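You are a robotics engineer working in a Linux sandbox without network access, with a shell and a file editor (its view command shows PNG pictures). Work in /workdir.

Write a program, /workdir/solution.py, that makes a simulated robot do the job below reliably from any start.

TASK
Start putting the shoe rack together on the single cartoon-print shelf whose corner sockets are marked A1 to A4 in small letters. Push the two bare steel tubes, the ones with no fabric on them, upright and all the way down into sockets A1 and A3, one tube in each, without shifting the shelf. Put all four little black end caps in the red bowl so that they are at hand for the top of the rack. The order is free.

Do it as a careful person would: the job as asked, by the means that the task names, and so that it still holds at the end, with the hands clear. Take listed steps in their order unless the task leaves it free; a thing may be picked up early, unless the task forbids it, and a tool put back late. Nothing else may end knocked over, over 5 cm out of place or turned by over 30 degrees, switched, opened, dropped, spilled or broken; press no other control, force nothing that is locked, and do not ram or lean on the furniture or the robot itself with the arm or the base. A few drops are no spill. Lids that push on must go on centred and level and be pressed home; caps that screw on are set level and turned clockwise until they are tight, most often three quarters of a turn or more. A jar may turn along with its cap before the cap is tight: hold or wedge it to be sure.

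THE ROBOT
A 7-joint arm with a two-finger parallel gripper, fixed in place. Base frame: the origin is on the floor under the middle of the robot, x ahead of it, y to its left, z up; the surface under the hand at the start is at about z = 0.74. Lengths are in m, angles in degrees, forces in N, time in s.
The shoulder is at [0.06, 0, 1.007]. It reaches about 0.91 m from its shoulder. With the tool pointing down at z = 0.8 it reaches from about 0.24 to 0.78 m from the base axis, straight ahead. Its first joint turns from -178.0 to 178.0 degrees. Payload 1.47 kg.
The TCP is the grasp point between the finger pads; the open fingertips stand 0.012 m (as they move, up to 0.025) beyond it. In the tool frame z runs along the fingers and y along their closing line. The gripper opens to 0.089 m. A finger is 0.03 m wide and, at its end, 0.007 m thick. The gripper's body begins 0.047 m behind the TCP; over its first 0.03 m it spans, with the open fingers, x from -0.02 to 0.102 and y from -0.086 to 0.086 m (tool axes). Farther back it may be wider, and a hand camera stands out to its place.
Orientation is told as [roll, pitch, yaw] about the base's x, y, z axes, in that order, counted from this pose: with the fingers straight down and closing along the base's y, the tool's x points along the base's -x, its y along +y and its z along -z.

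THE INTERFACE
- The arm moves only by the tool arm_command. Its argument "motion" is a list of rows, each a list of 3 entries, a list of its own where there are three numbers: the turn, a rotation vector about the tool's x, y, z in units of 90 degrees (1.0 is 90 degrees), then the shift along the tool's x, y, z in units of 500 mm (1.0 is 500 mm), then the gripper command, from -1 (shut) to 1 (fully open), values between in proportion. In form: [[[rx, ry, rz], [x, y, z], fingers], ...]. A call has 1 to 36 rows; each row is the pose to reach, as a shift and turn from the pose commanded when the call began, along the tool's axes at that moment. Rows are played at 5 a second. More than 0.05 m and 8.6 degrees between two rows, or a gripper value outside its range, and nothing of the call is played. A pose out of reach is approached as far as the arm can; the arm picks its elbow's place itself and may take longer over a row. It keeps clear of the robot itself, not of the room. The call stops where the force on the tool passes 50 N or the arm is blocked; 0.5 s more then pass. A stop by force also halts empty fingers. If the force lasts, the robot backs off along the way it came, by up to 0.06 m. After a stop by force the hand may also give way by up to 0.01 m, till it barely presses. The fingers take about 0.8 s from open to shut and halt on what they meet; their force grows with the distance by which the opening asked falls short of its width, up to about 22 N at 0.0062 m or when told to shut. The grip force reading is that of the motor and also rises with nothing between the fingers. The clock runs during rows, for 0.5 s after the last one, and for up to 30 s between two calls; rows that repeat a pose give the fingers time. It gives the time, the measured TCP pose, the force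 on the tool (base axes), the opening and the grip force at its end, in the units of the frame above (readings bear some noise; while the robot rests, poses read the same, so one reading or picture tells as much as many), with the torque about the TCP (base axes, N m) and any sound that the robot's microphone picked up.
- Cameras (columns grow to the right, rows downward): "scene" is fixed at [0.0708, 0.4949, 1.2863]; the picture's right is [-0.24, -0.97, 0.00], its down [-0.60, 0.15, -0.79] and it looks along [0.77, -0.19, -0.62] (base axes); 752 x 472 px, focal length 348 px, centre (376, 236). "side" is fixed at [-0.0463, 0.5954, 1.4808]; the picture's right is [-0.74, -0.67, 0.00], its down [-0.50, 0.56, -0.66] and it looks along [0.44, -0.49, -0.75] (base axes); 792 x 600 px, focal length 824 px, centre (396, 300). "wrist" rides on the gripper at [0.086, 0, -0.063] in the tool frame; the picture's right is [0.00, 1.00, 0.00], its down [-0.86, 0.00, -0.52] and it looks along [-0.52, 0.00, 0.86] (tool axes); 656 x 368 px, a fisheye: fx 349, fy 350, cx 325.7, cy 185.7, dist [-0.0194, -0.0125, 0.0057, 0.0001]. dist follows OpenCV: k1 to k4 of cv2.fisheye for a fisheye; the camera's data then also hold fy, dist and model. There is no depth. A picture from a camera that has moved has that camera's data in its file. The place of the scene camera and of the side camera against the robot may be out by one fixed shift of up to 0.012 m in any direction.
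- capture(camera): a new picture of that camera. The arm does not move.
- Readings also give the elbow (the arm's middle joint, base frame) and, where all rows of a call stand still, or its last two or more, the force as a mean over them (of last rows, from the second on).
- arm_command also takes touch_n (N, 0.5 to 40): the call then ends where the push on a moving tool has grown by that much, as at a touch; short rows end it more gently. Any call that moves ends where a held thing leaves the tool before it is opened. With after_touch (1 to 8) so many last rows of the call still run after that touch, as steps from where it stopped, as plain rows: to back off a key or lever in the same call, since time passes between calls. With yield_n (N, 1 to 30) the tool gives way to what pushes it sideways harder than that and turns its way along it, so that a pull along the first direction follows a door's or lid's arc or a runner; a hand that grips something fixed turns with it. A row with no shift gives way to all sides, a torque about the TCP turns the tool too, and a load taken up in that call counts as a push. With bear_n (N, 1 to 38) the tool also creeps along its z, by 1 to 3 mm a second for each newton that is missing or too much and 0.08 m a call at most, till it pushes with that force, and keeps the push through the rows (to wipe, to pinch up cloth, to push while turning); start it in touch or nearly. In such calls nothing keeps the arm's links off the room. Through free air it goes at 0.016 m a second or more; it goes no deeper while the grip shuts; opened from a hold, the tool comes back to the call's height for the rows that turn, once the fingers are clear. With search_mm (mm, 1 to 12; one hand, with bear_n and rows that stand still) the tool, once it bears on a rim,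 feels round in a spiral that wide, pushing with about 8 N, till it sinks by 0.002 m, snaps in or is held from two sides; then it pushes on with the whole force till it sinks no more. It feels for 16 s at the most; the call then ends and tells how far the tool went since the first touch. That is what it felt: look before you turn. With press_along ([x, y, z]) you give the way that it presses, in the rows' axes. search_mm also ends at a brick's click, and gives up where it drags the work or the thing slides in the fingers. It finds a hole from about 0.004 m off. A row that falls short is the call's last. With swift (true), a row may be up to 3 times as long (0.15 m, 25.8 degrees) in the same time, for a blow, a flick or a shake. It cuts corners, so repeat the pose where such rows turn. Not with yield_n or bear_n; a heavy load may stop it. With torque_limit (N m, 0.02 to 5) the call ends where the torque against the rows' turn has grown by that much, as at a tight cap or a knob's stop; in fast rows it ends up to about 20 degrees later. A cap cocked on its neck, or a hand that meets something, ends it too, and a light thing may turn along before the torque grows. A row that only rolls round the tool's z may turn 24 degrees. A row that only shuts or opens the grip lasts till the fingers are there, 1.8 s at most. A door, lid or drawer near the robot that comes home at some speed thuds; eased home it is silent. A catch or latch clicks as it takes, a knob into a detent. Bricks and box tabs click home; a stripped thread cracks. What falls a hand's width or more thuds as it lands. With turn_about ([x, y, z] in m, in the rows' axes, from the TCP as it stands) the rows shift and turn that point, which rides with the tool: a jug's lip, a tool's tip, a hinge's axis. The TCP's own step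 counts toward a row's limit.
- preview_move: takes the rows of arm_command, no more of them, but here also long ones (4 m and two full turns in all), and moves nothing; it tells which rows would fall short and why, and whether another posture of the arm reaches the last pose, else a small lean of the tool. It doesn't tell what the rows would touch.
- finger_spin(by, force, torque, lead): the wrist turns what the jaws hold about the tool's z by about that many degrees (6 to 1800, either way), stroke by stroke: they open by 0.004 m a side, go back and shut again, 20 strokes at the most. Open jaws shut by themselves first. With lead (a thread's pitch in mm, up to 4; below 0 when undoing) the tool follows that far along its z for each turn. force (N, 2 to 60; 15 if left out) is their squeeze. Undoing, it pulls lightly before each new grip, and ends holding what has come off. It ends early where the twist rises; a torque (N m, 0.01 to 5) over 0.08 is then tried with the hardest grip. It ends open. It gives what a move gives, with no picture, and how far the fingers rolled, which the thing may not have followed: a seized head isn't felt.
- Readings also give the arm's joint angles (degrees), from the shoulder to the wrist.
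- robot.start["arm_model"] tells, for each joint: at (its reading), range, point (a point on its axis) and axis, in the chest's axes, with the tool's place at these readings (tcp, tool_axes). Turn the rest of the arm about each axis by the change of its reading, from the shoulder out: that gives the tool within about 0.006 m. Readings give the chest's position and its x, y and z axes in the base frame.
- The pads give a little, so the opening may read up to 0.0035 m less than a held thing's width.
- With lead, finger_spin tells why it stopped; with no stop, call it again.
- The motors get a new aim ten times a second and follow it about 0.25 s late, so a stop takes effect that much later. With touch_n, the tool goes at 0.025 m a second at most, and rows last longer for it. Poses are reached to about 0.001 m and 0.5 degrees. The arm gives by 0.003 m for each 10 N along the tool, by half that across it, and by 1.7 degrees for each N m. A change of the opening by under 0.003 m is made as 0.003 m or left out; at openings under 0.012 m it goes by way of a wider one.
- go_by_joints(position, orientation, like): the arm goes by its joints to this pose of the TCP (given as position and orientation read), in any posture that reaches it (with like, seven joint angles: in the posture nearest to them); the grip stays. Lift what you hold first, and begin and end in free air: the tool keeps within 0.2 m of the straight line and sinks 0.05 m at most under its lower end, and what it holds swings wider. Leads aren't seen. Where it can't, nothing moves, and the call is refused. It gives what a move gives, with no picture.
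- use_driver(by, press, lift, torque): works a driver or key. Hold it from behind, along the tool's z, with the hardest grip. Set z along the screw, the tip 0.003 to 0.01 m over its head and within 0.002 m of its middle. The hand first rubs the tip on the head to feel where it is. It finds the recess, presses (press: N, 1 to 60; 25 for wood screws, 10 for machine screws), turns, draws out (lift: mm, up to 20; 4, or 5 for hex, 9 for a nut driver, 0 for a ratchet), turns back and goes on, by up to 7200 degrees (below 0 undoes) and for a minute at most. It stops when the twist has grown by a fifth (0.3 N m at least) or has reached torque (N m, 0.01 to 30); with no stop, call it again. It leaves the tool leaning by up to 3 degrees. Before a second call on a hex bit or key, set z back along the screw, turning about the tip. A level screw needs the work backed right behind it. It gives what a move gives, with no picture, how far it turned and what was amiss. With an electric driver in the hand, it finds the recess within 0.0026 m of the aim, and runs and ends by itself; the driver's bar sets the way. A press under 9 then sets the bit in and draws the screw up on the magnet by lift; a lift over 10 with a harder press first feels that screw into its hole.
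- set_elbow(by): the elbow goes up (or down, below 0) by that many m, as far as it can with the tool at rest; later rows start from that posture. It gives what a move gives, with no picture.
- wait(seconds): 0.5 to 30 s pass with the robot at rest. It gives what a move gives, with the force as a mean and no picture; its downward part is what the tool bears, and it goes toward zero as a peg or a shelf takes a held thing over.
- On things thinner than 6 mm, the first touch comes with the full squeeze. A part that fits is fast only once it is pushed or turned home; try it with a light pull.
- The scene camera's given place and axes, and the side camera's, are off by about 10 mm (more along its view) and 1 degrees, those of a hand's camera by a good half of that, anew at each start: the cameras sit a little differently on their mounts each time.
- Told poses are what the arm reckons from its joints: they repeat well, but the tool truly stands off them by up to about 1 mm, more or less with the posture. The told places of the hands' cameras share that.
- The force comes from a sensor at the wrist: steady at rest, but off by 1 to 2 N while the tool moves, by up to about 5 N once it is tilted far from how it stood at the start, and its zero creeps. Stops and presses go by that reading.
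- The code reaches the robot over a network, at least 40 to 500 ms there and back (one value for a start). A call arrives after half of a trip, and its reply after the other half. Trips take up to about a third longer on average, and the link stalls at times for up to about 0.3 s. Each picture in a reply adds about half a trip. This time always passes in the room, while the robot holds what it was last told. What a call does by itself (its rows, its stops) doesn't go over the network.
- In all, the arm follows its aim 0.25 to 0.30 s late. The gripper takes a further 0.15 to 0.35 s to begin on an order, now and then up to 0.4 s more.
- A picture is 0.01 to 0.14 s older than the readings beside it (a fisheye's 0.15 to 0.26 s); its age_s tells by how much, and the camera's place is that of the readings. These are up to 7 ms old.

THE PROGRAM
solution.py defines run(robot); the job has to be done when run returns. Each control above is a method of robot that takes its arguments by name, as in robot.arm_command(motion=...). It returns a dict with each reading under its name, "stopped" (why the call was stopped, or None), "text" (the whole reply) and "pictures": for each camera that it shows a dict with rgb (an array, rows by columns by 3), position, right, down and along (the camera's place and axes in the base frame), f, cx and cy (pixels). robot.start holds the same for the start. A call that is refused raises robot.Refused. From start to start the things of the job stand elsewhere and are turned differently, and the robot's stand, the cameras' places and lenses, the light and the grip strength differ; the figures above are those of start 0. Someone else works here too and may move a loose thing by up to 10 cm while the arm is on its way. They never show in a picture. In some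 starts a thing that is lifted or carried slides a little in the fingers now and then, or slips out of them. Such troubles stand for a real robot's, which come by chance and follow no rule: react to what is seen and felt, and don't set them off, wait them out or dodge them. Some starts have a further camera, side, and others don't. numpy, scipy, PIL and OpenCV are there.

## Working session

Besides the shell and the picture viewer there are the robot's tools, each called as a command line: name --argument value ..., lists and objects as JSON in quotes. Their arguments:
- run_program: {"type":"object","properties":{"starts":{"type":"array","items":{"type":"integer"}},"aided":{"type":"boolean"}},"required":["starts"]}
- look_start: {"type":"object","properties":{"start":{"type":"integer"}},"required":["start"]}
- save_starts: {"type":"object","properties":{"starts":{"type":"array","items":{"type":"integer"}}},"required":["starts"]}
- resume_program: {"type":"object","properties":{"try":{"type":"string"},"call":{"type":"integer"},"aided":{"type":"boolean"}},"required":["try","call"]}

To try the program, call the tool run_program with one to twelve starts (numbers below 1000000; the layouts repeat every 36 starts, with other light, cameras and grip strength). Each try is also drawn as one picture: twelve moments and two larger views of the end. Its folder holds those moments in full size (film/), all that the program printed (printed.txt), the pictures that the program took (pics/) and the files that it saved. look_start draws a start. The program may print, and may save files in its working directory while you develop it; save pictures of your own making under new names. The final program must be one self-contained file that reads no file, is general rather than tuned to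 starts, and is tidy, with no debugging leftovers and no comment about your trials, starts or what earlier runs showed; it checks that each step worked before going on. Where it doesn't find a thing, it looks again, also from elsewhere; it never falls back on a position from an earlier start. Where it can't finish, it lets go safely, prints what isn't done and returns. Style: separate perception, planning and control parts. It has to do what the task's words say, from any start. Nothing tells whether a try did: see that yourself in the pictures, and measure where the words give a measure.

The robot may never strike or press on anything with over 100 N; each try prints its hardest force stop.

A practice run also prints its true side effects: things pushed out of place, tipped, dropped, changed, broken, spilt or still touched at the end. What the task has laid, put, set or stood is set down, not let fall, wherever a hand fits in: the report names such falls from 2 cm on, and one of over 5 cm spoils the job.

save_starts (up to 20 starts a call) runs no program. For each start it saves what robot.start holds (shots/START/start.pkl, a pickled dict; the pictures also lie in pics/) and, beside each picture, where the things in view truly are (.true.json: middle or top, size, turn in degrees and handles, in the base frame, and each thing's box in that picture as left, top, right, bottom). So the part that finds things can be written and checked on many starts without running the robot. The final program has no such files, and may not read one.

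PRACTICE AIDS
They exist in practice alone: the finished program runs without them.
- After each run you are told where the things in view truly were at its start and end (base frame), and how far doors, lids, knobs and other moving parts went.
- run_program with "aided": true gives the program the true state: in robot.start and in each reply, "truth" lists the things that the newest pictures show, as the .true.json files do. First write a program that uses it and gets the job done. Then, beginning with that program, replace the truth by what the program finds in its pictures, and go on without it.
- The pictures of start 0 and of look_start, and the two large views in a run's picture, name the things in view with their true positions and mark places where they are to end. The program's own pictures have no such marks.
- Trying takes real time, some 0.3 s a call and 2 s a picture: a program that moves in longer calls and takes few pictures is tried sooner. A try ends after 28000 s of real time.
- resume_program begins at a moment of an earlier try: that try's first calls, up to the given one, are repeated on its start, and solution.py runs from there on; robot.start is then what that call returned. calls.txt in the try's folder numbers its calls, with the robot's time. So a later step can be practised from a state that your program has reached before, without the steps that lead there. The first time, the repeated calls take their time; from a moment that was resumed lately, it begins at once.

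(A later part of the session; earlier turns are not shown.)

```bash
cd /workdir && sed -n 1040,1576p solution.py
```

```text
    MAX_TROUBLES = 20
    LIKELY_CAP, SURE_CAP, SURE_TUBE = 0.42, 0.9, 0.29  # scores of finds

    def __init__(self, robot):
        self.arm = Arm(robot)
        self.kin = Kinematics(robot.start)
        self.world = World()
        self.planner = Planner(self.kin, self.world)
        self.calibration = Calibration()
        self.overviews = []
        self.surveys = 0
        self.sockets_known = False
        self.bowl_shift = np.zeros(3)  # how far the hand has slid the bowl
        self.letdowns = []  # places where a thing was sought in vain
        self.source = None  # where the held thing was taken: (pose, balls that cover it)

    # Looking and getting about

    def look(self):
        picture = self.arm.picture()
        return View(picture, self.arm.p, self.arm.R, self.arm.width, self.calibration)

    def check(self, stopped):
        if stopped:
            raise Trouble(f"the move was stopped: {stopped}")
        if self.source and self.arm.width < 0.005:
            raise Trouble("the fingers are empty")

    def balls(self):
        return hand_balls(self.arm.width, self.source[1] if self.source else None)

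    def travel(self, goal, floor=BOWL_HEIGHT - 0.01):
        hops = next(self.planner.routes(self.arm.angles, goal, self.balls(), floor), None)
        if hops is None:
            raise Trouble("there is no clear way")
        places, axes, _, _ = self.kin.forward(hops)
        places[-1], axes[-1] = goal.p, goal.R
        for hop in zip(places, axes, hops):
            self.check(self.arm.hop(*hop))
        distance, angle = self.arm.miss(goal)
        if distance > 0.008 or angle > 3:
            raise Trouble("the hand fell short of its goal")

    def open_to(self, opening):
        if abs(self.arm.opening - opening) > 0.002:
            self.arm.grip(opening)

    def look_down_at(self, place, height, yaw=None):
        """A view of a place from above, or None if the camera can't get there."""
        for pose in self.planner.looks(place, height, self.arm.angles, yaw)[:1]:
            self.travel(pose)
            return self.look()
        return None

    def sweep(self):
        """Views from high up, fanning out each way till the table ends; each sweep differs a little."""
        self.open_to(FULL_OPENING)
        shift, radius, height = ((0, 0.52, 0.45), (12, 0.45, 0.4), (-6, 0.58, 0.4))[self.surveys % 3]
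        self.surveys += 1
        first = len(self.overviews)
        for steps in (range(0, -5, -1), range(1, 5)):
            for step in steps:
                azimuth = shift + 24 * step
                eye = self.kin.place(azimuth, radius, self.world.table + height)
                self.travel(Pose.placing(CAMERA, eye, azimuth - 90, LOOK_PITCH))
                self.overviews.append(self.look())
                if self.surveys == 1:
                    self.calibration.table_colour = table_colour(self.overviews)
                if abs(step) > 1 and self.overviews[-1].bareness().mean() < 0.2:
                    break
        self.calibration.place = camera_place(self.overviews)
        return self.overviews[first:]

    def peek_round_bowl(self):
        """Slanting views of the table under the bowl's rim."""
        views = []
        for side in 30 * self.surveys + np.arange(0, 360, 72):
            foot = at_height(self.world.bowl + 0.06 * heading(side), self.world.table)
            for pose in self.planner.peeks(foot, side, self.arm.angles)[:1]:
                self.travel(pose)
                views.append(self.look())
        return views

    def survey(self):
        """Finds the shelf, the bowl, and the caps and tubes that are still to be fetched."""
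        world, views = self.world, self.sweep()
        ground = np.array([view.eye for view in views])
        low, high = ground.min(0)[:2] - 0.45, ground.max(0)[:2] + 0.45

        def chart(height, step, blocks=()):
            middle = at_height((low + high) / 2, world.table + height)
            return Chart(views, middle, (high - low) / 2, step, blocks=blocks)

        def ground_chart():
            return chart(TUBE_RADIUS, 0.002, bowl_blocks(world) + kit_blocks(world))

        bowls = find_bowl(chart(BOWL_HEIGHT, 0.003))
        world.bowl = bowls[0][1] if bowls else None
        if not self.sockets_known:
            self.find_sockets(find_shelves(chart(POST_HEIGHT - 0.006, 0.005)))
        if world.bowl is not None:
            self.inspect_bowl()
        self.choose_caps(find_caps(ground_chart()))
        if world.bowl is not None and len(self.likely_caps()) < world.caps_missing:
            views += self.peek_round_bowl()
            self.choose_caps(find_caps(ground_chart()))
        self.choose_tubes(find_tubes(ground_chart()))

    def likeliest(self, found):
        """The finds within reach, the likeliest first.

        Finds count less far from the shelf's front or behind it, and where a thing was sought in vain.
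        """
        middle, inward = self.world.shelf
        front = middle - heading(inward) * SHELF_WIDTH / 2
        for thing in found:
            thing.score *= np.interp(gap(thing.p, front), (0.5, 0.7), (1.0, 0.5))
            thing.score *= np.interp((thing.p - front) @ heading(inward), (0.0, 0.05), (1.0, 0.5))
            thing.score *= 0.7 ** sum(gap(thing.p, place) < 0.03 for place in self.letdowns)
        return sorted((thing for thing in found if 0.14 < gap(thing.p, self.kin.shoulder) < 0.8
                       and all(block.distance(thing.p) > 0.005 for block in kit_blocks(self.world))),
                      key=lambda thing: -thing.score)

    def choose_caps(self, found):
        """Keeps as many finds as caps are missing, and all sure ones."""
        self.world.caps = [cap for rank, cap in enumerate(self.likeliest(found))
                           if rank < self.world.caps_missing or cap.score > self.SURE_CAP]

    def choose_tubes(self, found):
        """Looks at the likeliest finds from close above, and keeps the best as far as tubes are missing."""
        missing, tubes, found = len(WANTED_SOCKETS) - len(self.filled()), [], self.likeliest(found)
        for _ in range(6):
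            if not found or sum(tube.score > self.SURE_TUBE for tube in tubes) == missing:
                break
            tube = found[0]
            across = min(tube.yaw + 90, tube.yaw - 90, key=lambda yaw: abs(wrap(yaw - self.arm.pose.yaw)))
            view = self.look_down_at(tube.p, 0.2, across)
            ends = [locate_tube(view, tube, tube.yaw + turn) for turn in (0, 180)] if view else []
            if any(ends):
                tubes.append(max(filter(None, ends), key=lambda seen: seen.score))
            else:
                self.letdowns.append(tube.p)
            found = [other for other in found
                     if tube_block(tube).distance(other.p) > 0.01 or abs(wrap(2 * (other.yaw - tube.yaw))) > 40]
        self.world.tubes = sorted(tubes, key=lambda tube: -tube.score)[:missing]

    def likely_caps(self):
        return [cap for cap in self.world.caps if cap.score > self.LIKELY_CAP]

    def find_sockets(self, shelves):
        """Reads the marks at the corners of the likely shelves till both wanted sockets are known."""
        world = self.world
        filled = {mark: world.sockets[mark] for mark in self.filled()}
        for _, middle, yaw in shelves[:3]:
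            inward = yaw + 90 * np.sign(heading(yaw + 90) @ (middle - self.kin.shoulder))
            world.shelf, world.sockets = None, dict(filled)
            corners = shelf_corners(at_height(middle, world.table + POST_HEIGHT), inward)
            for socket in filled.values():
                corners.sort(key=lambda corner: gap(corner.p, socket.p))
                if gap(corners[0].p, socket.p) < SHELF_WIDTH / 2:
                    socket.p = corners.pop(0).p
            for corner in corners:
                mark, socket = self.read_corner(corner)
                if mark:
                    world.shelf = (middle, inward)
                if mark in WANTED_SOCKETS:
                    world.sockets.setdefault(mark, socket)
                if len(world.sockets) == len(WANTED_SOCKETS):
                    return self.fit_shelf()
        world.shelf, world.sockets = None, filled
        raise Trouble("the sockets were not found")

    def read_corner(self, socket):
        """The mark and true place of the socket at about a given place; it looks from several sides."""
        for height, turn in ((0.225, -60), (0.16, 60), (0.23, 60), (0.23, 180)):
            view = self.look_down_at(socket.p, height, socket.inward + turn)
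            if view is None:
                continue
            score, place = locate_socket(view, socket.p, 0.05)
            if score < 0.3:
                break
            mark = read_mark(view, replace(socket, p=place))
            if mark:
                return mark, replace(socket, p=place)
        return "", socket

    def fit_shelf(self):
        self.sockets_known = True
        a, b = self.world.sockets.values()
        if abs(gap(a.p, b.p) - SHELF_LENGTH) < 0.015:
            across = bearing(b.p - a.p) + 90
            a.inward = b.inward = across + 180 * (abs(wrap(across - a.inward)) > 90)
            self.world.shelf = ((a.p + b.p + SHELF_WIDTH * heading(a.inward)) / 2, a.inward)

    def inspect_bowl(self):
        """Finds the bowl anew from close above and counts the caps in it."""
        for _ in range(3):
            view = self.look_down_at(self.world.bowl, 0.2)
            bowl = view and locate_bowl(view, self.world.bowl)
            if bowl is None:
                break
            moved, self.world.bowl = gap(bowl, self.world.bowl), bowl
            if moved < 0.025:
                self.world.stowed = caps_in_bowl(view, bowl)
                return
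        raise Trouble("the bowl is not where it was")

    def filled(self):
        return [mark for mark, socket in self.world.sockets.items() if socket.filled]

    # Taking hold and letting go

    def take(self, grasp, above_table, widths, balls, lift):
        """Feels for the table from just above a grasp, shuts the fingers and lifts."""
        met = self.arm.touch(at_height((0, 0), grasp.p[2] - above_table - 0.006 - self.arm.aim_p[2]))
        error = self.arm.p[2] + above_table - grasp.p[2]
        if not met or error > 0.005:
            raise Trouble("the fingers did not come down on the table")
        self.arm.move(grasp.raised(error), 0.004)
        self.arm.grip(0)
        if not widths[0] < self.arm.width < widths[1]:
            raise Trouble(f"the fingers shut to {self.arm.width:.4f} m")
        self.source = (grasp.raised(error), balls)
        self.check(self.arm.move(grasp.raised(lift), 0.01))

    def release(self):
        self.source = None
        self.arm.grip(max(self.arm.width, 2 * STEM_RADIUS) + 0.009)

    def let_go(self):
        """Puts a held thing back where it was taken, and lifts the hand clear."""
        if self.source and self.arm.width > 0.005:
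            try:
                self.arm.shift(0.03 * UP, 0.01)
                self.travel(self.source[0].raised(0.065))
            except Trouble as trouble:
                print(f"Setting it down here, as {trouble}.")
            self.arm.touch(at_height((0, 0), self.world.table - self.arm.p[2]), step=0.003)
        self.release()
        self.arm.shift(np.clip(self.world.table + 0.11 - self.arm.p[2], 0.0, 0.09) * UP, 0.01)

    # Caps

    def pick_cap(self, cap):
        for _ in range(3):
            grasp, opening = self.planner.cap_grasp(cap, self.arm.angles)
            self.open_to(opening)
            self.travel(grasp.raised(0.06))
            seen = locate_cap(self.look(), cap)
            if seen is None:
                raise Trouble("no cap shows at its place")
            shift, cap.p = seen.p - cap.p, seen.p
            if np.linalg.norm(shift) < 0.008:
                break
        grasp = grasp.shifted(shift)
        self.check(self.arm.move(grasp.raised(0.025), 0.01))
        seen = locate_cap(self.look(), cap)
        if seen is None or gap(seen.p, cap.p) > 0.006:
            raise Trouble("the cap has moved")
        grasp = grasp.shifted(seen.p - cap.p)
        self.check(self.arm.move(grasp.raised(0.016), 0.01))
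        self.world.caps.remove(cap)
        self.take(grasp, CAP_HANG - FINGER_REACH, (0.007, 0.022), CAP_BALL, 2 * CAP_HEIGHT)

    def centre_over_bowl(self, height):
        """Brings the hand this high over the rim's middle, following the bowl if it has moved; gives the view."""
        for _ in range(3):
            self.check(self.arm.move(Pose(self.world.bowl + height * UP, self.planner.bowl_yaw(self.arm.angles))))
            view = self.look()
            bowl = locate_bowl(view, self.world.bowl)
            if bowl is None:
                break
            moved, self.world.bowl = gap(bowl, self.world.bowl), bowl
            if moved < 0.012:
                return view
        raise Trouble("the bowl is not where it was")

    def carry_cap(self):
        """Carries the held cap low over the table, and from well before the bowl just above its rim."""
        world, arm = self.world, self.arm
        outward, yaw = unit(at_height(arm.p - world.bowl, 0)), self.planner.bowl_yaw(arm.angles)
        low = Pose(at_height(world.bowl + (BOWL_RADIUS + 0.13) * outward, arm.p[2]), yaw)
        over = Pose(world.bowl + (CAP_HANG + 0.016) * UP, yaw)
        beside = over.shifted((BOWL_RADIUS + 0.02) * outward)
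        if (arm.p - low.p) @ outward > 0.03 and self.planner.fits(low, self.balls()):
            self.travel(low, CAP_HEIGHT)
        self.check(arm.shift(at_height((0, 0), over.p[2] - arm.aim_p[2]), 0.01))
        self.travel(beside if self.planner.fits(beside, self.balls()) else over)
        self.check(arm.shift(-0.01 * UP))

    def place_cap(self):
        """Sets the held cap down on a free spot of the bowl's floor."""
        world, arm = self.world, self.arm
        floor = world.table + BOWL_FLOOR + CAP_HANG
        for _ in range(3):
            view = self.centre_over_bowl(CAP_HANG + 0.005)
            yaw = arm.pose.yaw
            for spot in self.planner.bowl_spots(world.stowed + caps_in_bowl(view, world.bowl), yaw, arm.width)[:4]:
                self.check(arm.move(Pose(at_height(spot, floor + 0.024), yaw), 0.008))
                met = arm.touch(-0.032 * UP)
                self.check(None)
                if met and arm.p[2] < floor + 0.009:
                    break
            bowl = locate_bowl(self.look(), world.bowl)
            if met and arm.p[2] < floor + 0.016 and bowl is not None and gap(bowl, arm.p) < BOWL_FLOOR_RADIUS:
                self.release()
                world.stowed.append(arm.p - world.bowl)
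                self.check(arm.shift(0.065 * UP, 0.01))
                return
            self.check(arm.shift(at_height((0, 0), world.bowl[2] + CAP_HANG + 0.005 - arm.aim_p[2]), 0.01))
        raise Trouble("the cap could not be set down in the bowl")

    def slide_bowl(self, lack):
        """Eases the bowl to where lack(its middle) is nil, with shut fingers on the inside of its wall."""
        world, arm = self.world, self.arm
        above, depth, wall = FINGER_REACH + 0.02, 0.02, 0.038
        self.open_to(0)
        self.travel(Pose(world.bowl + above * UP, self.planner.bowl_yaw(arm.angles)))
        self.centre_over_bowl(above)
        way, before = self.planner.bowl_slide(lack), world.bowl
        self.check(arm.move(Pose(before + (FINGER_REACH - depth) * UP, arm.pose.yaw), 0.008))
        arm.touch(way + wall * unit(way), 4.0, 0.004)
        self.check(arm.shift(-0.006 * unit(way) + (depth + 0.02) * UP, 0.008))
        world.bowl = before + way
        self.centre_over_bowl(above)
        self.bowl_shift += world.bowl - before
        if gap(world.bowl, before) < 0.004:
            raise Trouble("the bowl did not slide")

    def uncover(self, cap):
        self.slide_bowl(lambda bowl: CAP_ROOM + 0.01 - gap(bowl, cap.p))

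    def bowl_astray(self):
        return self.world.bowl is not None and np.linalg.norm(self.bowl_shift) > BOWL_LEEWAY

    def return_bowl(self):
        self.slide_bowl(lambda bowl: gap(bowl, self.world.bowl - self.bowl_shift) - 0.75 * BOWL_LEEWAY)

    # Tubes

    def pick_tube(self, tube):
        """Takes a tube with the hand leaning; gives the end that is to go down, in the tool frame."""
        for _ in range(3):
            grasps = self.planner.tube_grasps(tube)
            if not grasps:
                raise Trouble("there is no room for the fingers at the tube")
            _, grasp, opening = grasps[0]
            self.open_to(opening)
            self.travel(grasp.raised(0.07))
            seen = locate_tube(self.look(), tube, grasp.yaw)
            if seen is None:
                raise Trouble("no tube shows at its place")
            turn, shift = wrap(seen.yaw - grasp.yaw), seen.p - tube.p
            grasp = Pose(seen.p + Rotation.from_euler("z", turn, degrees=True).apply(grasp.p - tube.p),
                         seen.yaw, grasp.pitch)
            tube.p, tube.yaw = seen.p, seen.yaw
            if np.linalg.norm(shift) < 0.01 and abs(turn) < 4:
                break
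        self.check(self.arm.move(grasp.raised(0.02), 0.01))
        seen = locate_tube(self.look(), tube, grasp.yaw)
        if seen is None or gap(seen.p, tube.p) > 0.01 or abs(wrap(seen.yaw - tube.yaw)) > 5:
            raise Trouble("the tube has moved")
        self.check(self.arm.move(grasp.raised(0.012), 0.01))
        self.world.tubes.remove(tube)
        tip = grasp.R.T @ (tube.p - heading(grasp.yaw) * TUBE_LENGTH / 2 - grasp.p)
        self.take(grasp, 0.0007, (0.007, 0.013), tube_balls(tip), 0.065)
        return tip

    def gauge_tip(self, tip, socket, yaw):
        """Measures the held tube's end till it is found about where it was thought to be."""
        for _ in range(4):
            thought, tip = tip, self.measure_tip(tip, socket, yaw)
            if np.linalg.norm(tip - thought) < 0.008:
                return tip
        raise Trouble("the tube's end could not be made out")

    def measure_tip(self, tip, socket, yaw):
        """Finds the held tube's end in the tool frame: its direction by sight, its height by touch."""
        *sightings, over_bar = self.planner.gauge_poses(socket, tip, yaw)
        views = []
        for pose in sightings:
            self.check(self.arm.move(pose, 0.015))
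            views.append(self.look())
        origin, ray, score = sight_tip(views, tip)
        if score < 0.35:
            raise Trouble("the tube's end does not show")
        sighted = origin + ray * np.linalg.norm(tip - origin)
        self.check(self.arm.move(over_bar.shifted(over_bar.R @ (tip - sighted)), 0.015))
        met = self.arm.touch(-0.028 * UP, step=0.001)
        self.check(None)
        if not met:
            raise Trouble("the tube did not meet the side bar")
        tip = point_at_level(origin, ray, self.look(), socket.p[2])
        self.check(self.arm.shift(0.012 * UP, 0.006))
        return tip

    def sight_socket(self, socket, reach):
        score, place = locate_socket(self.look(), socket.p, reach)
        if score < 0.45:
            self.sockets_known = False
            raise Trouble("the socket is not where it was")
        socket.p = place

    def depth(self, tip, socket):
        """How far the held tube's end is below the socket's rim."""
        return socket.p[2] - self.arm.point(tip)[2]

    def push_down(self, tip, socket):
        """Pushes the held tube down, rocking it about its end if it jams; tells whether it sits fast."""
        arm, upright = self.arm, self.arm.pose
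        arm.touch((self.depth(tip, socket) - BORE_DEPTH) * UP, 12.0)
        firm = arm.touch(-0.012 * UP, max(12.0 - arm.force[2], 2.0)) or arm.force[2] > 4.0
        likelier = 1 if upright.pitch < -TUBE_PITCH - 2 else -1
        for lean in likelier * np.array([3, 6, -3, -6]):
            if firm and self.depth(tip, socket) < BORE_DEPTH - 0.002:
                arm.move(Pose.placing(tip, arm.point(tip), upright.yaw, upright.pitch + lean), 0.002)
                firm = arm.touch(-0.018 * UP, 12.0) or arm.force[2] > 4.0
        return firm and self.depth(tip, socket) > 0.01

    def stand_tube(self, tip, socket):
        """Lines the held tube up over the socket, lowers it in and pushes it down."""
        arm = self.arm
        yaw = self.planner.stand_yaw(socket, tip, arm.angles)
        self.travel(self.planner.sight_pose(socket, 0.025, tip, yaw))
        self.sight_socket(socket, 0.025)
        for nudge in (0.0, 0.0, 0.002, -0.002, 0.004, -0.004):
            tip = self.gauge_tip(tip, socket, yaw)
            self.check(arm.move(self.planner.sight_pose(socket, 0.011, tip, yaw), 0.01))
            self.sight_socket(socket, 0.008)
            aim = socket.p + nudge * heading(yaw)
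            self.check(arm.shift(aim + 0.003 * UP - arm.point(tip), 0.004))
            arm.settle(tip, aim)
            on_rim = arm.touch(-0.008 * UP, step=0.001) and self.depth(tip, socket) < 0.0035
            self.check(None)
            if not on_rim and self.push_down(tip, socket):
                break
            self.check(arm.move(arm.pose.raised(self.depth(tip, socket) + 0.02), 0.005))
        else:
            raise Trouble("the tube did not go into the socket")
        socket.p = at_height(arm.point(TUBE_GRIP), socket.p[2])
        self.source, socket.filled = None, True
        arm.move(arm.pose)
        arm.grip(0.032)
        self.check(arm.shift(-0.07 * arm.R[:, 2], 0.01))
        self.check(arm.shift(0.06 * UP))

    def press_home(self, socket):
        """Presses on a standing tube's top with shut fingers, and feels that it is all the way down."""
        arm = self.arm
        home = self.planner.press_pose(socket.p + (TUBE_LENGTH - BORE_DEPTH) * UP)
        arm.grip(0)
        self.travel(home.raised(0.035))
        self.check(arm.move(home.raised(0.014), 0.01))
        socket.filled = arm.touch(-0.022 * UP)
        for force in (18.0, 26.0):
            if socket.filled and not socket.home:
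                arm.touch(-0.032 * UP, force, 0.001)
                arm.move(arm.pose.raised(0.008), 0.004)
                socket.home = arm.touch(-0.014 * UP) and arm.p[2] - home.p[2] < 0.0015
        self.check(arm.move(home.raised(0.04), 0.01))
        if not socket.home:
            raise Trouble("the tube stands too high" if socket.filled else "no tube stands in the socket")

    # The whole

    def fetch_cap(self, cap):
        if gap(cap.p, self.world.bowl) < CAP_ROOM:
            self.seek(self.uncover, cap)
        self.seek(self.pick_cap, cap)
        self.carry_cap()
        self.place_cap()

    def fetch_tube(self, free):
        """Takes the likeliest tube to the free socket that is farthest from the other tube."""
        tube, *others = self.world.tubes
        socket = max(free, key=lambda s: min([gap(s.p, other.p) for other in others], default=0))
        self.stand_tube(self.seek(self.pick_tube, tube), socket)
        self.press_home(socket)

    def step(self):
        """Does the next thing that is to be done, the doubtful ones last; tells whether all is done."""
        world = self.world
        free = [socket for socket in world.sockets.values() if not socket.filled]
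        loose = [socket for socket in world.sockets.values() if socket.filled and not socket.home]
        if self.likely_caps() and world.bowl is not None:
            self.fetch_cap(min(self.likely_caps(), key=lambda cap: gap(cap.p, world.bowl)))
        elif world.tubes and free:
            self.fetch_tube(free)
        elif self.bowl_astray():
            self.return_bowl()
        elif loose:
            self.press_home(loose[0])
        elif world.caps and world.bowl is not None:
            self.fetch_cap(world.caps[0])
        else:
            if world.bowl is not None:
                self.inspect_bowl()
            if self.undone():
                raise Trouble(" and ".join(self.undone()))
            return True
        return False

    def seek(self, action, thing):
        """Does an action on a lying thing, and remembers the place if it fails before the thing is held."""
        try:
            return action(thing)
        except Trouble:
            if not self.source:
                self.letdowns.append(thing.p)
            raise

    def undone(self):
        left = [f"socket {mark} has no tube" for mark in WANTED_SOCKETS if mark not in self.filled()]
        left += [f"the tube in {mark} is not all the way down" for mark in self.filled()
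                 if not self.world.sockets[mark].home]
        if self.world.caps_missing > 0:
            left.append(f"only {len(self.world.stowed)} of {CAP_COUNT} caps are in the bowl")
        if self.bowl_astray():
            left.append("the bowl is out of place")
        return left

    def work(self):
        for _ in range(self.MAX_TROUBLES):
            try:
                self.survey()
                while not self.step():
                    pass
                print("Done: the tubes stand in A1 and A3 and the caps are in the bowl.")
                return
            except (Trouble, self.arm.robot.Refused) as trouble:
                print(f"Looking again, as {trouble}.")
                self.let_go()
        print("Not done: " + " and ".join(self.undone()) + ".")


def run(robot):
    Job(robot).work()
```

run_program --starts '[1000,1001,1002,1003,1004,1005,1006,1007,1008,1009,1010,1011]' --aided false

```text
start 1000: the program ran to its end; ended at 506 s after 295 calls; force stops 0; side effects: none; picture: runs/044_start1000/film.png
truly, at the start (base frame, m): short steel tube middle [0.426, 0.282, 0.745], turned -98.0 degrees; socket marked A1 top [0.57, 0.084, 0.76], turned 5.0 degrees; short steel tube middle [0.234, 0.062, 0.745], turned -85.0 degrees; socket marked A3 top [0.533, 0.506, 0.76], turned 5.0 degrees; end cap middle [0.371, 0.322, 0.748], turned -121.0 degrees; plastic bowl middle [0.453, -0.032, 0.764], turned 39.0 degrees; end cap middle [0.353, 0.381, 0.748], turned -16.0 degrees; end cap middle [0.39, 0.502, 0.748], turned -131.0 degrees; end cap middle [0.252, 0.475, 0.748], turned 8.0 degrees; A-marked shoe rack shelf middle [0.665, 0.305, 0.759], turned 5.0 degrees
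truly, at the end (base frame, m): short steel tube middle [0.571, 0.085, 0.842], turned -171.0 degrees; socket marked A1 top [0.571, 0.085, 0.76], turned 5.0 degrees; short steel tube middle [0.535, 0.507, 0.842], turned -137.0 degrees; socket marked A3 top [0.535, 0.507, 0.76], turned 5.0 degrees; end cap middle [0.439, -0.019, 0.752], turned -111.0 degrees; plastic bowl middle [0.453, -0.032, 0.764], turned 39.0 degrees; end cap middle [0.468, -0.019, 0.752], turned -66.0 degrees; end cap middle [0.438, -0.046, 0.752], turned 169.0 degrees; end cap middle [0.47, -0.048, 0.752], turned -62.0 degrees; B-marked shoe rack shelf middle [0.836, -0.065, 0.835], turned -82.0 degrees; C-marked shoe rack shelf middle [0.834, -0.05, 0.797], turned -82.0 degrees; A-marked shoe rack shelf middle [0.666, 0.306, 0.759], turned 5.0 degrees; D-marked shoe rack shelf middle [0.836, -0.065, 0.759], turned -82.0 degrees; empty fabric panel middle [0.65, -0.358, 0.744], its own corners [[0.545, -0.27, 0.74], [0.516, -0.38, 0.741], [0.755, -0.44, 0.74], [0.784, -0.331, 0.74]], 100% lying open
Done: the tubes stand in A1 and A3 and the caps are in the bowl.

start 1001: the program ran to its end; ended at 678 s after 364 calls; force stops 0; side effects: none; picture: runs/044_start1001/film.png
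truly, at the start (base frame, m): short steel tube middle [0.535, 0.399, 0.745], turned 75.0 degrees; socket marked A1 top [0.62, -0.016, 0.76], turned 5.0 degrees; short steel tube middle [0.309, 0.108, 0.745], turned 132.0 degrees; socket marked A3 top [0.583, 0.406, 0.76], turned 5.0 degrees; end cap middle [0.487, 0.284, 0.748], turned -156.0 degrees; plastic bowl middle [0.393, -0.123, 0.764], turned 48.0 degrees; end cap middle [0.37, 0.3, 0.748], turned -90.0 degrees; end cap middle [0.403, 0.325, 0.748], turned -121.0 degrees; end cap middle [0.295, 0.412, 0.748], turned 87.0 degrees; B-marked shoe rack shelf middle [0.886, -0.165, 0.835], turned -82.0 degrees; C-marked shoe rack shelf middle [0.884, -0.15, 0.797], turned -82.0 degrees; A-marked shoe rack shelf middle [0.715, 0.205, 0.759], turned 5.0 degrees; D-marked shoe rack shelf middle [0.886, -0.165, 0.759], turned -82.0 degrees
truly, at the end (base frame, m): short steel tube middle [0.62, -0.015, 0.842], turned -175.0 degrees; socket marked A1 top [0.62, -0.015, 0.76], turned 5.0 degrees; short steel tube middle [0.583, 0.407, 0.842], turned -133.0 degrees; socket marked A3 top [0.583, 0.407, 0.76], turned 5.0 degrees; end cap middle [0.408, -0.137, 0.752], turned 144.0 degrees; plastic bowl middle [0.393, -0.123, 0.764], turned 48.0 degrees; end cap middle [0.378, -0.11, 0.752], turned -161.0 degrees; end cap middle [0.379, -0.137, 0.752], turned 179.0 degrees; end cap middle [0.407, -0.109, 0.752], turned 7.0 degrees; empty fabric panel middle [0.7, -0.458, 0.744], its own corners [[0.595, -0.37, 0.74], [0.566, -0.48, 0.741], [0.805, -0.54, 0.74], [0.834, -0.431, 0.74]], 100% lying open
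Looking again, as the fingers shut to 0.0000 m.
Done: the tubes stand in A1 and A3 and the caps are in the bowl.

start 1002: the program ran to its end; ended at 496 s after 286 calls; force stops 0; side effects: none; picture: runs/044_start1002/film.png
truly, at the start (base frame, m): short steel tube middle [0.295, 0.263, 0.745], turned -4.0 degrees; socket marked A1 top [0.57, 0.034, 0.76], turned 5.0 degrees; short steel tube middle [0.378, 0.139, 0.745], turned -158.0 degrees; socket marked A3 top [0.533, 0.456, 0.76], turned 5.0 degrees; end cap middle [0.479, 0.34, 0.748], turned -144.0 degrees; plastic bowl middle [0.414, -0.038, 0.764], turned 80.0 degrees; end cap middle [0.333, 0.324, 0.748], turned 172.0 degrees; end cap middle [0.449, 0.485, 0.748], turned 28.0 degrees; end cap middle [0.296, 0.385, 0.748], turned 66.0 degrees
truly, at the end (base frame, m): short steel tube middle [0.569, 0.038, 0.842], turned -158.0 degrees; socket marked A1 top [0.569, 0.038, 0.76], turned 5.0 degrees; short steel tube middle [0.533, 0.459, 0.842], turned 120.0 degrees; socket marked A3 top [0.533, 0.459, 0.76], turned 5.0 degrees; end cap middle [0.401, -0.054, 0.752], turned 166.0 degrees; plastic bowl middle [0.414, -0.038, 0.764], turned 80.0 degrees; end cap middle [0.429, -0.053, 0.752], turned 122.0 degrees; end cap middle [0.4, -0.025, 0.752], turned -22.0 degrees; end cap middle [0.429, -0.025, 0.752], turned 7.0 degrees; A-marked shoe rack shelf middle [0.665, 0.258, 0.759], turned 5.0 degrees; B-marked shoe rack shelf middle [0.836, -0.115, 0.835], turned -82.0 degrees; C-marked shoe rack shelf middle [0.834, -0.1, 0.797], turned -82.0 degrees; D-marked shoe rack shelf middle [0.836, -0.115, 0.759], turned -82.0 degrees
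Done: the tubes stand in A1 and A3 and the caps are in the bowl.

start 1003: the program ran to its end; ended at 497 s after 294 calls; force stops 0; side effects: none; picture: runs/044_start1003/film.png
truly, at the start (base frame, m): short steel tube middle [0.525, 0.492, 0.745], turned -100.0 degrees; socket marked A1 top [0.62, 0.084, 0.76], turned 5.0 degrees; short steel tube middle [0.507, 0.232, 0.745], turned 60.0 degrees; socket marked A3 top [0.583, 0.506, 0.76], turned 5.0 degrees; end cap middle [0.426, 0.322, 0.748], turned -164.0 degrees; plastic bowl middle [0.417, -0.04, 0.764], turned 19.0 degrees; end cap middle [0.349, 0.324, 0.748], turned -68.0 degrees; end cap middle [0.425, 0.433, 0.748], turned 179.0 degrees; end cap middle [0.285, 0.479, 0.748], turned -103.0 degrees
truly, at the end (base frame, m): short steel tube middle [0.62, 0.083, 0.842], turned 12.0 degrees; socket marked A1 top [0.619, 0.083, 0.76], turned 5.0 degrees; short steel tube middle [0.581, 0.504, 0.842], turned 47.0 degrees; socket marked A3 top [0.581, 0.504, 0.76], turned 5.0 degrees; end cap middle [0.432, -0.054, 0.752], turned 137.0 degrees; plastic bowl middle [0.417, -0.04, 0.764], turned 19.0 degrees; end cap middle [0.432, -0.026, 0.752], turned -128.0 degrees; end cap middle [0.403, -0.055, 0.752], turned 128.0 degrees; end cap middle [0.403, -0.028, 0.752], turned -172.0 degrees; empty fabric panel middle [0.7, -0.358, 0.744], its own corners [[0.595, -0.27, 0.74], [0.566, -0.38, 0.741], [0.805, -0.44, 0.74], [0.834, -0.331, 0.74]], 100% lying open; B-marked shoe rack shelf middle [0.886, -0.065, 0.835], turned -82.0 degrees; C-marked shoe rack shelf middle [0.884, -0.05, 0.797], turned -82.0 degrees
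Done: the tubes stand in A1 and A3 and the caps are in the bowl.

start 1004: the program ran to its end; ended at 495 s after 288 calls; force stops 0; side effects: none; picture: runs/044_start1004/film.png
truly, at the start (base frame, m): short steel tube middle [0.223, 0.182, 0.745], turned 87.0 degrees; socket marked A1 top [0.57, 0.034, 0.76], turned 5.0 degrees; short steel tube middle [0.33, 0.232, 0.745], turned -173.0 degrees; socket marked A3 top [0.533, 0.456, 0.76], turned 5.0 degrees; end cap middle [0.413, 0.311, 0.748], turned 14.0 degrees; plastic bowl middle [0.347, 0.022, 0.764], turned 119.0 degrees; end cap middle [0.273, 0.327, 0.748], turned -23.0 degrees; end cap middle [0.374, 0.43, 0.748], turned -150.0 degrees; end cap middle [0.281, 0.373, 0.748], turned 96.0 degrees
truly, at the end (base frame, m): short steel tube middle [0.57, 0.036, 0.842], turned 32.0 degrees; socket marked A1 top [0.57, 0.035, 0.76], turned 5.0 degrees; short steel tube middle [0.531, 0.457, 0.842], turned -124.0 degrees; socket marked A3 top [0.531, 0.457, 0.76], turned 5.0 degrees; end cap middle [0.362, 0.008, 0.752], turned -86.0 degrees; plastic bowl middle [0.347, 0.022, 0.764], turned 119.0 degrees; end cap middle [0.332, 0.009, 0.752], turned -54.0 degrees; end cap middle [0.333, 0.037, 0.752], turned 170.0 degrees; end cap middle [0.361, 0.037, 0.752], turned 47.0 degrees; A-marked shoe rack shelf middle [0.664, 0.257, 0.759], turned 5.0 degrees
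Done: the tubes stand in A1 and A3 and the caps are in the bowl.

start 1005: the program ran to its end; ended at 506 s after 304 calls; force stops 0; side effects: none; picture: runs/044_start1005/film.png
truly, at the start (base frame, m): short steel tube middle [0.338, 0.215, 0.745], turned -87.0 degrees; socket marked A1 top [0.62, -0.016, 0.76], turned 5.0 degrees; short steel tube middle [0.462, 0.251, 0.745], turned -2.0 degrees; socket marked A3 top [0.583, 0.406, 0.76], turned 5.0 degrees; end cap middle [0.476, 0.346, 0.748], turned -151.0 degrees; plastic bowl middle [0.394, -0.109, 0.764], turned 136.0 degrees; end cap middle [0.327, 0.34, 0.748], turned 30.0 degrees; end cap middle [0.496, 0.409, 0.748], turned -134.0 degrees; end cap middle [0.324, 0.38, 0.748], turned -118.0 degrees
truly, at the end (base frame, m): short steel tube middle [0.621, -0.018, 0.842], turned 13.0 degrees; socket marked A1 top [0.621, -0.018, 0.76], turned 5.0 degrees; short steel tube middle [0.583, 0.404, 0.842], turned 36.0 degrees; socket marked A3 top [0.583, 0.404, 0.76], turned 5.0 degrees; end cap middle [0.409, -0.095, 0.752], turned 159.0 degrees; plastic bowl middle [0.394, -0.109, 0.764], turned 136.0 degrees; end cap middle [0.38, -0.094, 0.752], turned 20.0 degrees; end cap middle [0.408, -0.122, 0.752], turned 166.0 degrees; end cap middle [0.38, -0.123, 0.752], turned 172.0 degrees; A-marked shoe rack shelf middle [0.715, 0.203, 0.759], turned 5.0 degrees
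Done: the tubes stand in A1 and A3 and the caps are in the bowl.

start 1006: the program ran to its end; ended at 439 s after 297 calls; force stops 0; side effects: none; picture: runs/044_start1006/film.png
truly, at the start (base frame, m): short steel tube middle [0.576, 0.296, 0.745], turned -97.0 degrees; socket marked A1 top [0.67, -0.016, 0.76], turned 5.0 degrees; short steel tube middle [0.414, 0.127, 0.745], turned 92.0 degrees; socket marked A3 top [0.633, 0.406, 0.76], turned 5.0 degrees; end cap middle [0.506, 0.26, 0.748], turned 143.0 degrees; plastic bowl middle [0.508, -0.165, 0.764], turned 149.0 degrees; end cap middle [0.349, 0.277, 0.748], turned -104.0 degrees; end cap middle [0.464, 0.355, 0.748], turned 169.0 degrees; end cap middle [0.37, 0.358, 0.748], turned -93.0 degrees; A-marked shoe rack shelf middle [0.765, 0.205, 0.759], turned 5.0 degrees
truly, at the end (base frame, m): short steel tube middle [0.669, -0.015, 0.842], turned -134.0 degrees; socket marked A1 top [0.668, -0.015, 0.76], turned 5.0 degrees; short steel tube middle [0.631, 0.406, 0.842], turned 68.0 degrees; socket marked A3 top [0.631, 0.406, 0.76], turned 5.0 degrees; end cap middle [0.492, -0.151, 0.752], turned 83.0 degrees; plastic bowl middle [0.508, -0.165, 0.764], turned 149.0 degrees; end cap middle [0.521, -0.151, 0.752], turned -164.0 degrees; end cap middle [0.494, -0.178, 0.752], turned 108.0 degrees; end cap middle [0.523, -0.181, 0.752], turned -163.0 degrees; B-marked shoe rack shelf middle [0.936, -0.165, 0.835], turned -82.0 degrees; C-marked shoe rack shelf middle [0.934, -0.15, 0.797], turned -82.0 degrees; D-marked shoe rack shelf middle [0.936, -0.165, 0.759], turned -82.0 degrees; empty fabric panel middle [0.75, -0.458, 0.744], its own corners [[0.645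, -0.37, 0.74], [0.616, -0.48, 0.741], [0.855, -0.54, 0.74], [0.884, -0.431, 0.74]], 100% lying open; A-marked shoe rack shelf middle [0.763, 0.205, 0.759], turned 5.0 degrees
Done: the tubes stand in A1 and A3 and the caps are in the bowl.

start 1007: the program ran to its end; ended at 577 s after 358 calls; force stops 0; side effects: none; picture: runs/044_start1007/film.png
truly, at the start (base frame, m): short steel tube middle [0.34, 0.417, 0.745], turned 7.0 degrees; socket marked A1 top [0.62, 0.034, 0.76], turned 5.0 degrees; short steel tube middle [0.451, 0.305, 0.745], turned -112.0 degrees; socket marked A3 top [0.583, 0.456, 0.76], turned 5.0 degrees; end cap middle [0.482, 0.444, 0.748], turned 150.0 degrees; plastic bowl middle [0.47, 0.042, 0.764], turned -27.0 degrees; end cap middle [0.349, 0.318, 0.748], turned 167.0 degrees; end cap middle [0.422, 0.532, 0.748], turned -131.0 degrees; end cap middle [0.342, 0.516, 0.748], turned -53.0 degrees; A-marked shoe rack shelf middle [0.715, 0.255, 0.759], turned 5.0 degrees
truly, at the end (base frame, m): short steel tube middle [0.62, 0.036, 0.842], turned -168.0 degrees; socket marked A1 top [0.619, 0.036, 0.76], turned 5.0 degrees; short steel tube middle [0.583, 0.457, 0.842], turned 51.0 degrees; socket marked A3 top [0.583, 0.457, 0.76], turned 5.0 degrees; end cap middle [0.46, 0.029, 0.752], turned 109.0 degrees; plastic bowl middle [0.47, 0.042, 0.764], turned -27.0 degrees; end cap middle [0.487, 0.029, 0.752], turned 132.0 degrees; end cap middle [0.458, 0.056, 0.752], turned 179.0 degrees; end cap middle [0.487, 0.056, 0.752], turned -113.0 degrees; A-marked shoe rack shelf middle [0.715, 0.256, 0.759], turned 5.0 degrees; C-marked shoe rack shelf middle [0.884, -0.1, 0.797], turned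 -82.0 degrees; B-marked shoe rack shelf middle [0.886, -0.115, 0.835], turned -82.0 degrees
Looking again, as the cap has moved.
Done: the tubes stand in A1 and A3 and the caps are in the bowl.

start 1008: the program ran to its end; ended at 748 s after 486 calls; force stops 0; side effects: none; picture: runs/044_start1008/film.png
truly, at the start (base frame, m): short steel tube middle [0.336, 0.148, 0.745], turned -157.0 degrees; socket marked A1 top [0.57, -0.016, 0.76], turned 5.0 degrees; short steel tube middle [0.373, 0.059, 0.745], turned -5.0 degrees; socket marked A3 top [0.533, 0.406, 0.76], turned 5.0 degrees; end cap middle [0.421, 0.264, 0.748], turned 146.0 degrees; plastic bowl middle [0.362, -0.077, 0.764], turned 125.0 degrees; end cap middle [0.277, 0.295, 0.748], turned 1.0 degrees; end cap middle [0.429, 0.378, 0.748], turned -48.0 degrees; end cap middle [0.333, 0.447, 0.748], turned -48.0 degrees
truly, at the end (base frame, m): short steel tube middle [0.57, -0.017, 0.842], turned -7.0 degrees; socket marked A1 top [0.57, -0.017, 0.76], turned 5.0 degrees; short steel tube middle [0.533, 0.404, 0.842], turned -141.0 degrees; socket marked A3 top [0.533, 0.404, 0.76], turned 5.0 degrees; end cap middle [0.377, -0.091, 0.752], turned 77.0 degrees; plastic bowl middle [0.362, -0.077, 0.764], turned 125.0 degrees; end cap middle [0.349, -0.09, 0.752], turned -69.0 degrees; end cap middle [0.378, -0.062, 0.752], turned -116.0 degrees; end cap middle [0.349, -0.062, 0.752], turned -117.0 degrees
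Looking again, as the move was stopped: the held thing left the tool; the commanded pose is now the measured one.
Looking again, as the move was stopped: stopped in row 4: the held thing left the tool; the commanded pose is now the measured one.
Looking again, as the move was stopped: the held thing left the tool; the commanded pose is now the measured one.
Done: the tubes stand in A1 and A3 and the caps are in the bowl.

start 1009: the program ran to its end; ended at 432 s after 280 calls; force stops 0; side effects: none; picture: runs/044_start1009/film.png
truly, at the start (base frame, m): short steel tube middle [0.375, 0.34, 0.745], turned 55.0 degrees; socket marked A1 top [0.626, 0.392, 0.76], turned 50.0 degrees; short steel tube middle [0.346, 0.174, 0.745], turned 133.0 degrees; socket marked A3 top [0.302, 0.664, 0.76], turned 50.0 degrees; end cap middle [0.261, 0.471, 0.748], turned 133.0 degrees; plastic bowl middle [0.63, 0.195, 0.764], turned -180.0 degrees; end cap middle [0.234, 0.36, 0.748], turned -106.0 degrees; end cap middle [0.315, 0.569, 0.748], turned 113.0 degrees; end cap middle [0.216, 0.488, 0.748], turned -48.0 degrees
truly, at the end (base frame, m): short steel tube middle [0.628, 0.391, 0.842], turned -30.0 degrees; socket marked A1 top [0.628, 0.391, 0.76], turned 50.0 degrees; short steel tube middle [0.303, 0.662, 0.842], turned 106.0 degrees; socket marked A3 top [0.303, 0.662, 0.76], turned 50.0 degrees; end cap middle [0.617, 0.182, 0.752], turned 83.0 degrees; plastic bowl middle [0.63, 0.195, 0.764], turned -180.0 degrees; end cap middle [0.646, 0.182, 0.752], turned 154.0 degrees; end cap middle [0.646, 0.209, 0.752], turned 63.0 degrees; end cap middle [0.616, 0.209, 0.752], turned -98.0 degrees; empty fabric panel middle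 [0.996, 0.136, 0.744], its own corners [[0.859, 0.124, 0.74], [0.917, 0.026, 0.741], [1.128, 0.153, 0.74], [1.07, 0.25, 0.74]], 100% lying open; B-marked shoe rack shelf middle [0.92, 0.475, 0.835], turned -37.0 degrees; C-marked shoe rack shelf middle [0.908, 0.484, 0.797], turned -37.0 degrees; D-marked shoe rack shelf middle [0.92, 0.475, 0.759], turned -37.0 degrees
Done: the tubes stand in A1 and A3 and the caps are in the bowl.

start 1010: the program ran to its end; ended at 780 s after 479 calls; force stops 0; side effects: end cap was let fall 3 cm into its place; picture: runs/044_start1010/film.png
truly, at the start (base frame, m): short steel tube middle [0.348, 0.421, 0.745], turned 89.0 degrees; socket marked A1 top [0.57, 0.034, 0.76], turned 5.0 degrees; short steel tube middle [0.242, 0.225, 0.745], turned -82.0 degrees; socket marked A3 top [0.533, 0.456, 0.76], turned 5.0 degrees; end cap middle [0.394, 0.277, 0.748], turned 86.0 degrees; plastic bowl middle [0.385, -0.061, 0.764], turned 0.0 degrees; end cap middle [0.36, 0.231, 0.748], turned 30.0 degrees; end cap middle [0.409, 0.375, 0.748], turned 145.0 degrees; end cap middle [0.237, 0.372, 0.748], turned 151.0 degrees
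truly, at the end (base frame, m): short steel tube middle [0.572, 0.032, 0.842], turned 13.0 degrees; socket marked A1 top [0.572, 0.032, 0.76], turned 5.0 degrees; short steel tube middle [0.532, 0.453, 0.842], turned 180.0 degrees; socket marked A3 top [0.532, 0.453, 0.76], turned 5.0 degrees; end cap middle [0.4, -0.048, 0.752], turned 35.0 degrees; plastic bowl middle [0.385, -0.061, 0.764], turned 0.0 degrees; end cap middle [0.37, -0.046, 0.752], turned 43.0 degrees; end cap middle [0.368, -0.075, 0.752], turned 95.0 degrees; end cap middle [0.394, -0.087, 0.75], turned 24.0 degrees; empty fabric panel middle [0.65, -0.408, 0.744], its own corners [[0.545, -0.32, 0.74], [0.516, -0.43, 0.741], [0.755, -0.49, 0.74], [0.784, -0.381, 0.74]], 100% lying open; B-marked shoe rack shelf middle [0.836, -0.115, 0.835], turned -82.0 degrees; C-marked shoe rack shelf middle [0.834, -0.1, 0.797], turned -82.0 degrees; D-marked shoe rack shelf middle [0.836, -0.115, 0.759], turned -82.0 degrees
Looking again, as the move was stopped: the held thing left the tool; the commanded pose is now the measured one.
Looking again, as the move was stopped: the held thing left the tool; the commanded pose is now the measured one.
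Looking again, as the move was stopped: stopped in row 1: the held thing left the tool; the commanded pose is now the measured one.
Done: the tubes stand in A1 and A3 and the caps are in the bowl.

start 1011: the program ran to its end; ended at 580 s after 357 calls; force stops 0; side effects: none; picture: runs/044_start1011/film.png
truly, at the start (base frame, m): short steel tube middle [0.35, 0.382, 0.745], turned 90.0 degrees; socket marked A1 top [0.57, 0.034, 0.76], turned 5.0 degrees; short steel tube middle [0.278, 0.307, 0.745], turned 81.0 degrees; socket marked A3 top [0.533, 0.456, 0.76], turned 5.0 degrees; end cap middle [0.443, 0.379, 0.748], turned -128.0 degrees; plastic bowl middle [0.423, -0.015, 0.764], turned 79.0 degrees; end cap middle [0.319, 0.38, 0.748], turned 128.0 degrees; end cap middle [0.45, 0.522, 0.748], turned 46.0 degrees; end cap middle [0.317, 0.491, 0.748], turned -104.0 degrees
truly, at the end (base frame, m): short steel tube middle [0.57, 0.035, 0.842], turned 10.0 degrees; socket marked A1 top [0.57, 0.035, 0.76], turned 5.0 degrees; short steel tube middle [0.534, 0.456, 0.842], turned 29.0 degrees; socket marked A3 top [0.534, 0.456, 0.76], turned 5.0 degrees; end cap middle [0.409, -0.002, 0.752], turned -168.0 degrees; plastic bowl middle [0.423, -0.015, 0.764], turned 79.0 degrees; end cap middle [0.447, -0.029, 0.752], turned 130.0 degrees; end cap middle [0.438, -0.001, 0.752], turned -14.0 degrees; end cap middle [0.41, -0.029, 0.752], turned 115.0 degrees; A-marked shoe rack shelf middle [0.666, 0.255, 0.759], turned 5.0 degrees; B-marked shoe rack shelf middle [0.836, -0.115, 0.835], turned -82.0 degrees; C-marked shoe rack shelf middle [0.834, -0.1, 0.797], turned -82.0 degrees; D-marked shoe rack shelf middle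 [0.836, -0.115, 0.759], turned -82.0 degrees
Looking again, as the move was stopped: the held thing left the tool; the commanded pose is now the measured one.
Done: the tubes stand in A1 and A3 and the caps are in the bowl.
```

View /workdir/runs/044_start1010/film.png

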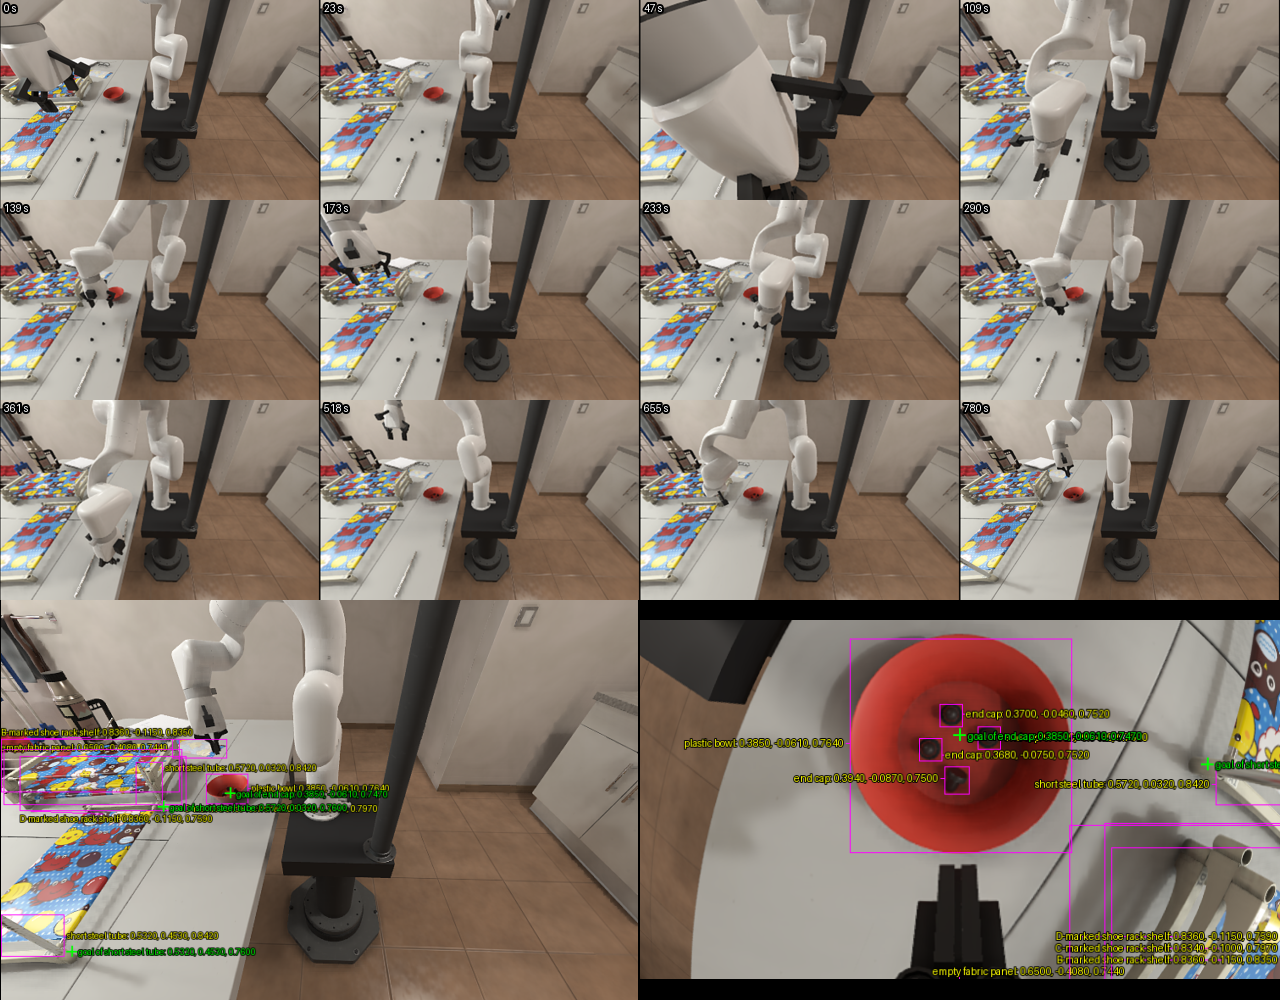

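```bash
cd /workdir && ls runs/044_start1001 && wc -l runs/044_start1001/calls.txt && cut -c1-170 runs/044_start1001/calls.txt | sed -n 1,12p; cat runs/044_start1001/printed.txt; ls runs/044_start1001/pics | wc -l; cat summ.sh; cat mk.sh
```

```text
calls.txt
film
film.png
pics
printed.txt
solution.py
364 runs/044_start1001/calls.txt
1 3.1 s go_by_joints
2 6.0 s go_by_joints
3 8.6 s go_by_joints
4 10.1 s wait
5 10.5 s capture
6 12.1 s go_by_joints
7 14.3 s go_by_joints
8 15.6 s wait
9 15.9 s capture
10 17.7 s go_by_joints
11 19.8 s go_by_joints
12 21.2 s wait
Looking again, as the fingers shut to 0.0000 m.
Done: the tubes stand in A1 and A3 and the caps are in the bowl.
128
#!/bin/bash
# short digest of a batch: troubles, unplanned moves, depths
for r in /workdir/runs/$1_start*; do echo "== $(basename $r) $(grep -h cpu $r/log.txt | tail -1)"; grep -E "STOP|PRINT (L|N|S)|Error|Traceback|probe True|MOVED (plastic|[B-D]-m)" $r/log.txt | cut -c1-${2:-150} | head -${3:-12}; grep -E "top (before|after)" $r/log.txt | awk '{printf "%s ",$5}'; echo; done
#!/bin/bash
cd /workdir; cat src/*.py > solution.py; [ "$1" = final ] || cat devwrap.py >> solution.py; python3 -m py_compile solution.py
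```

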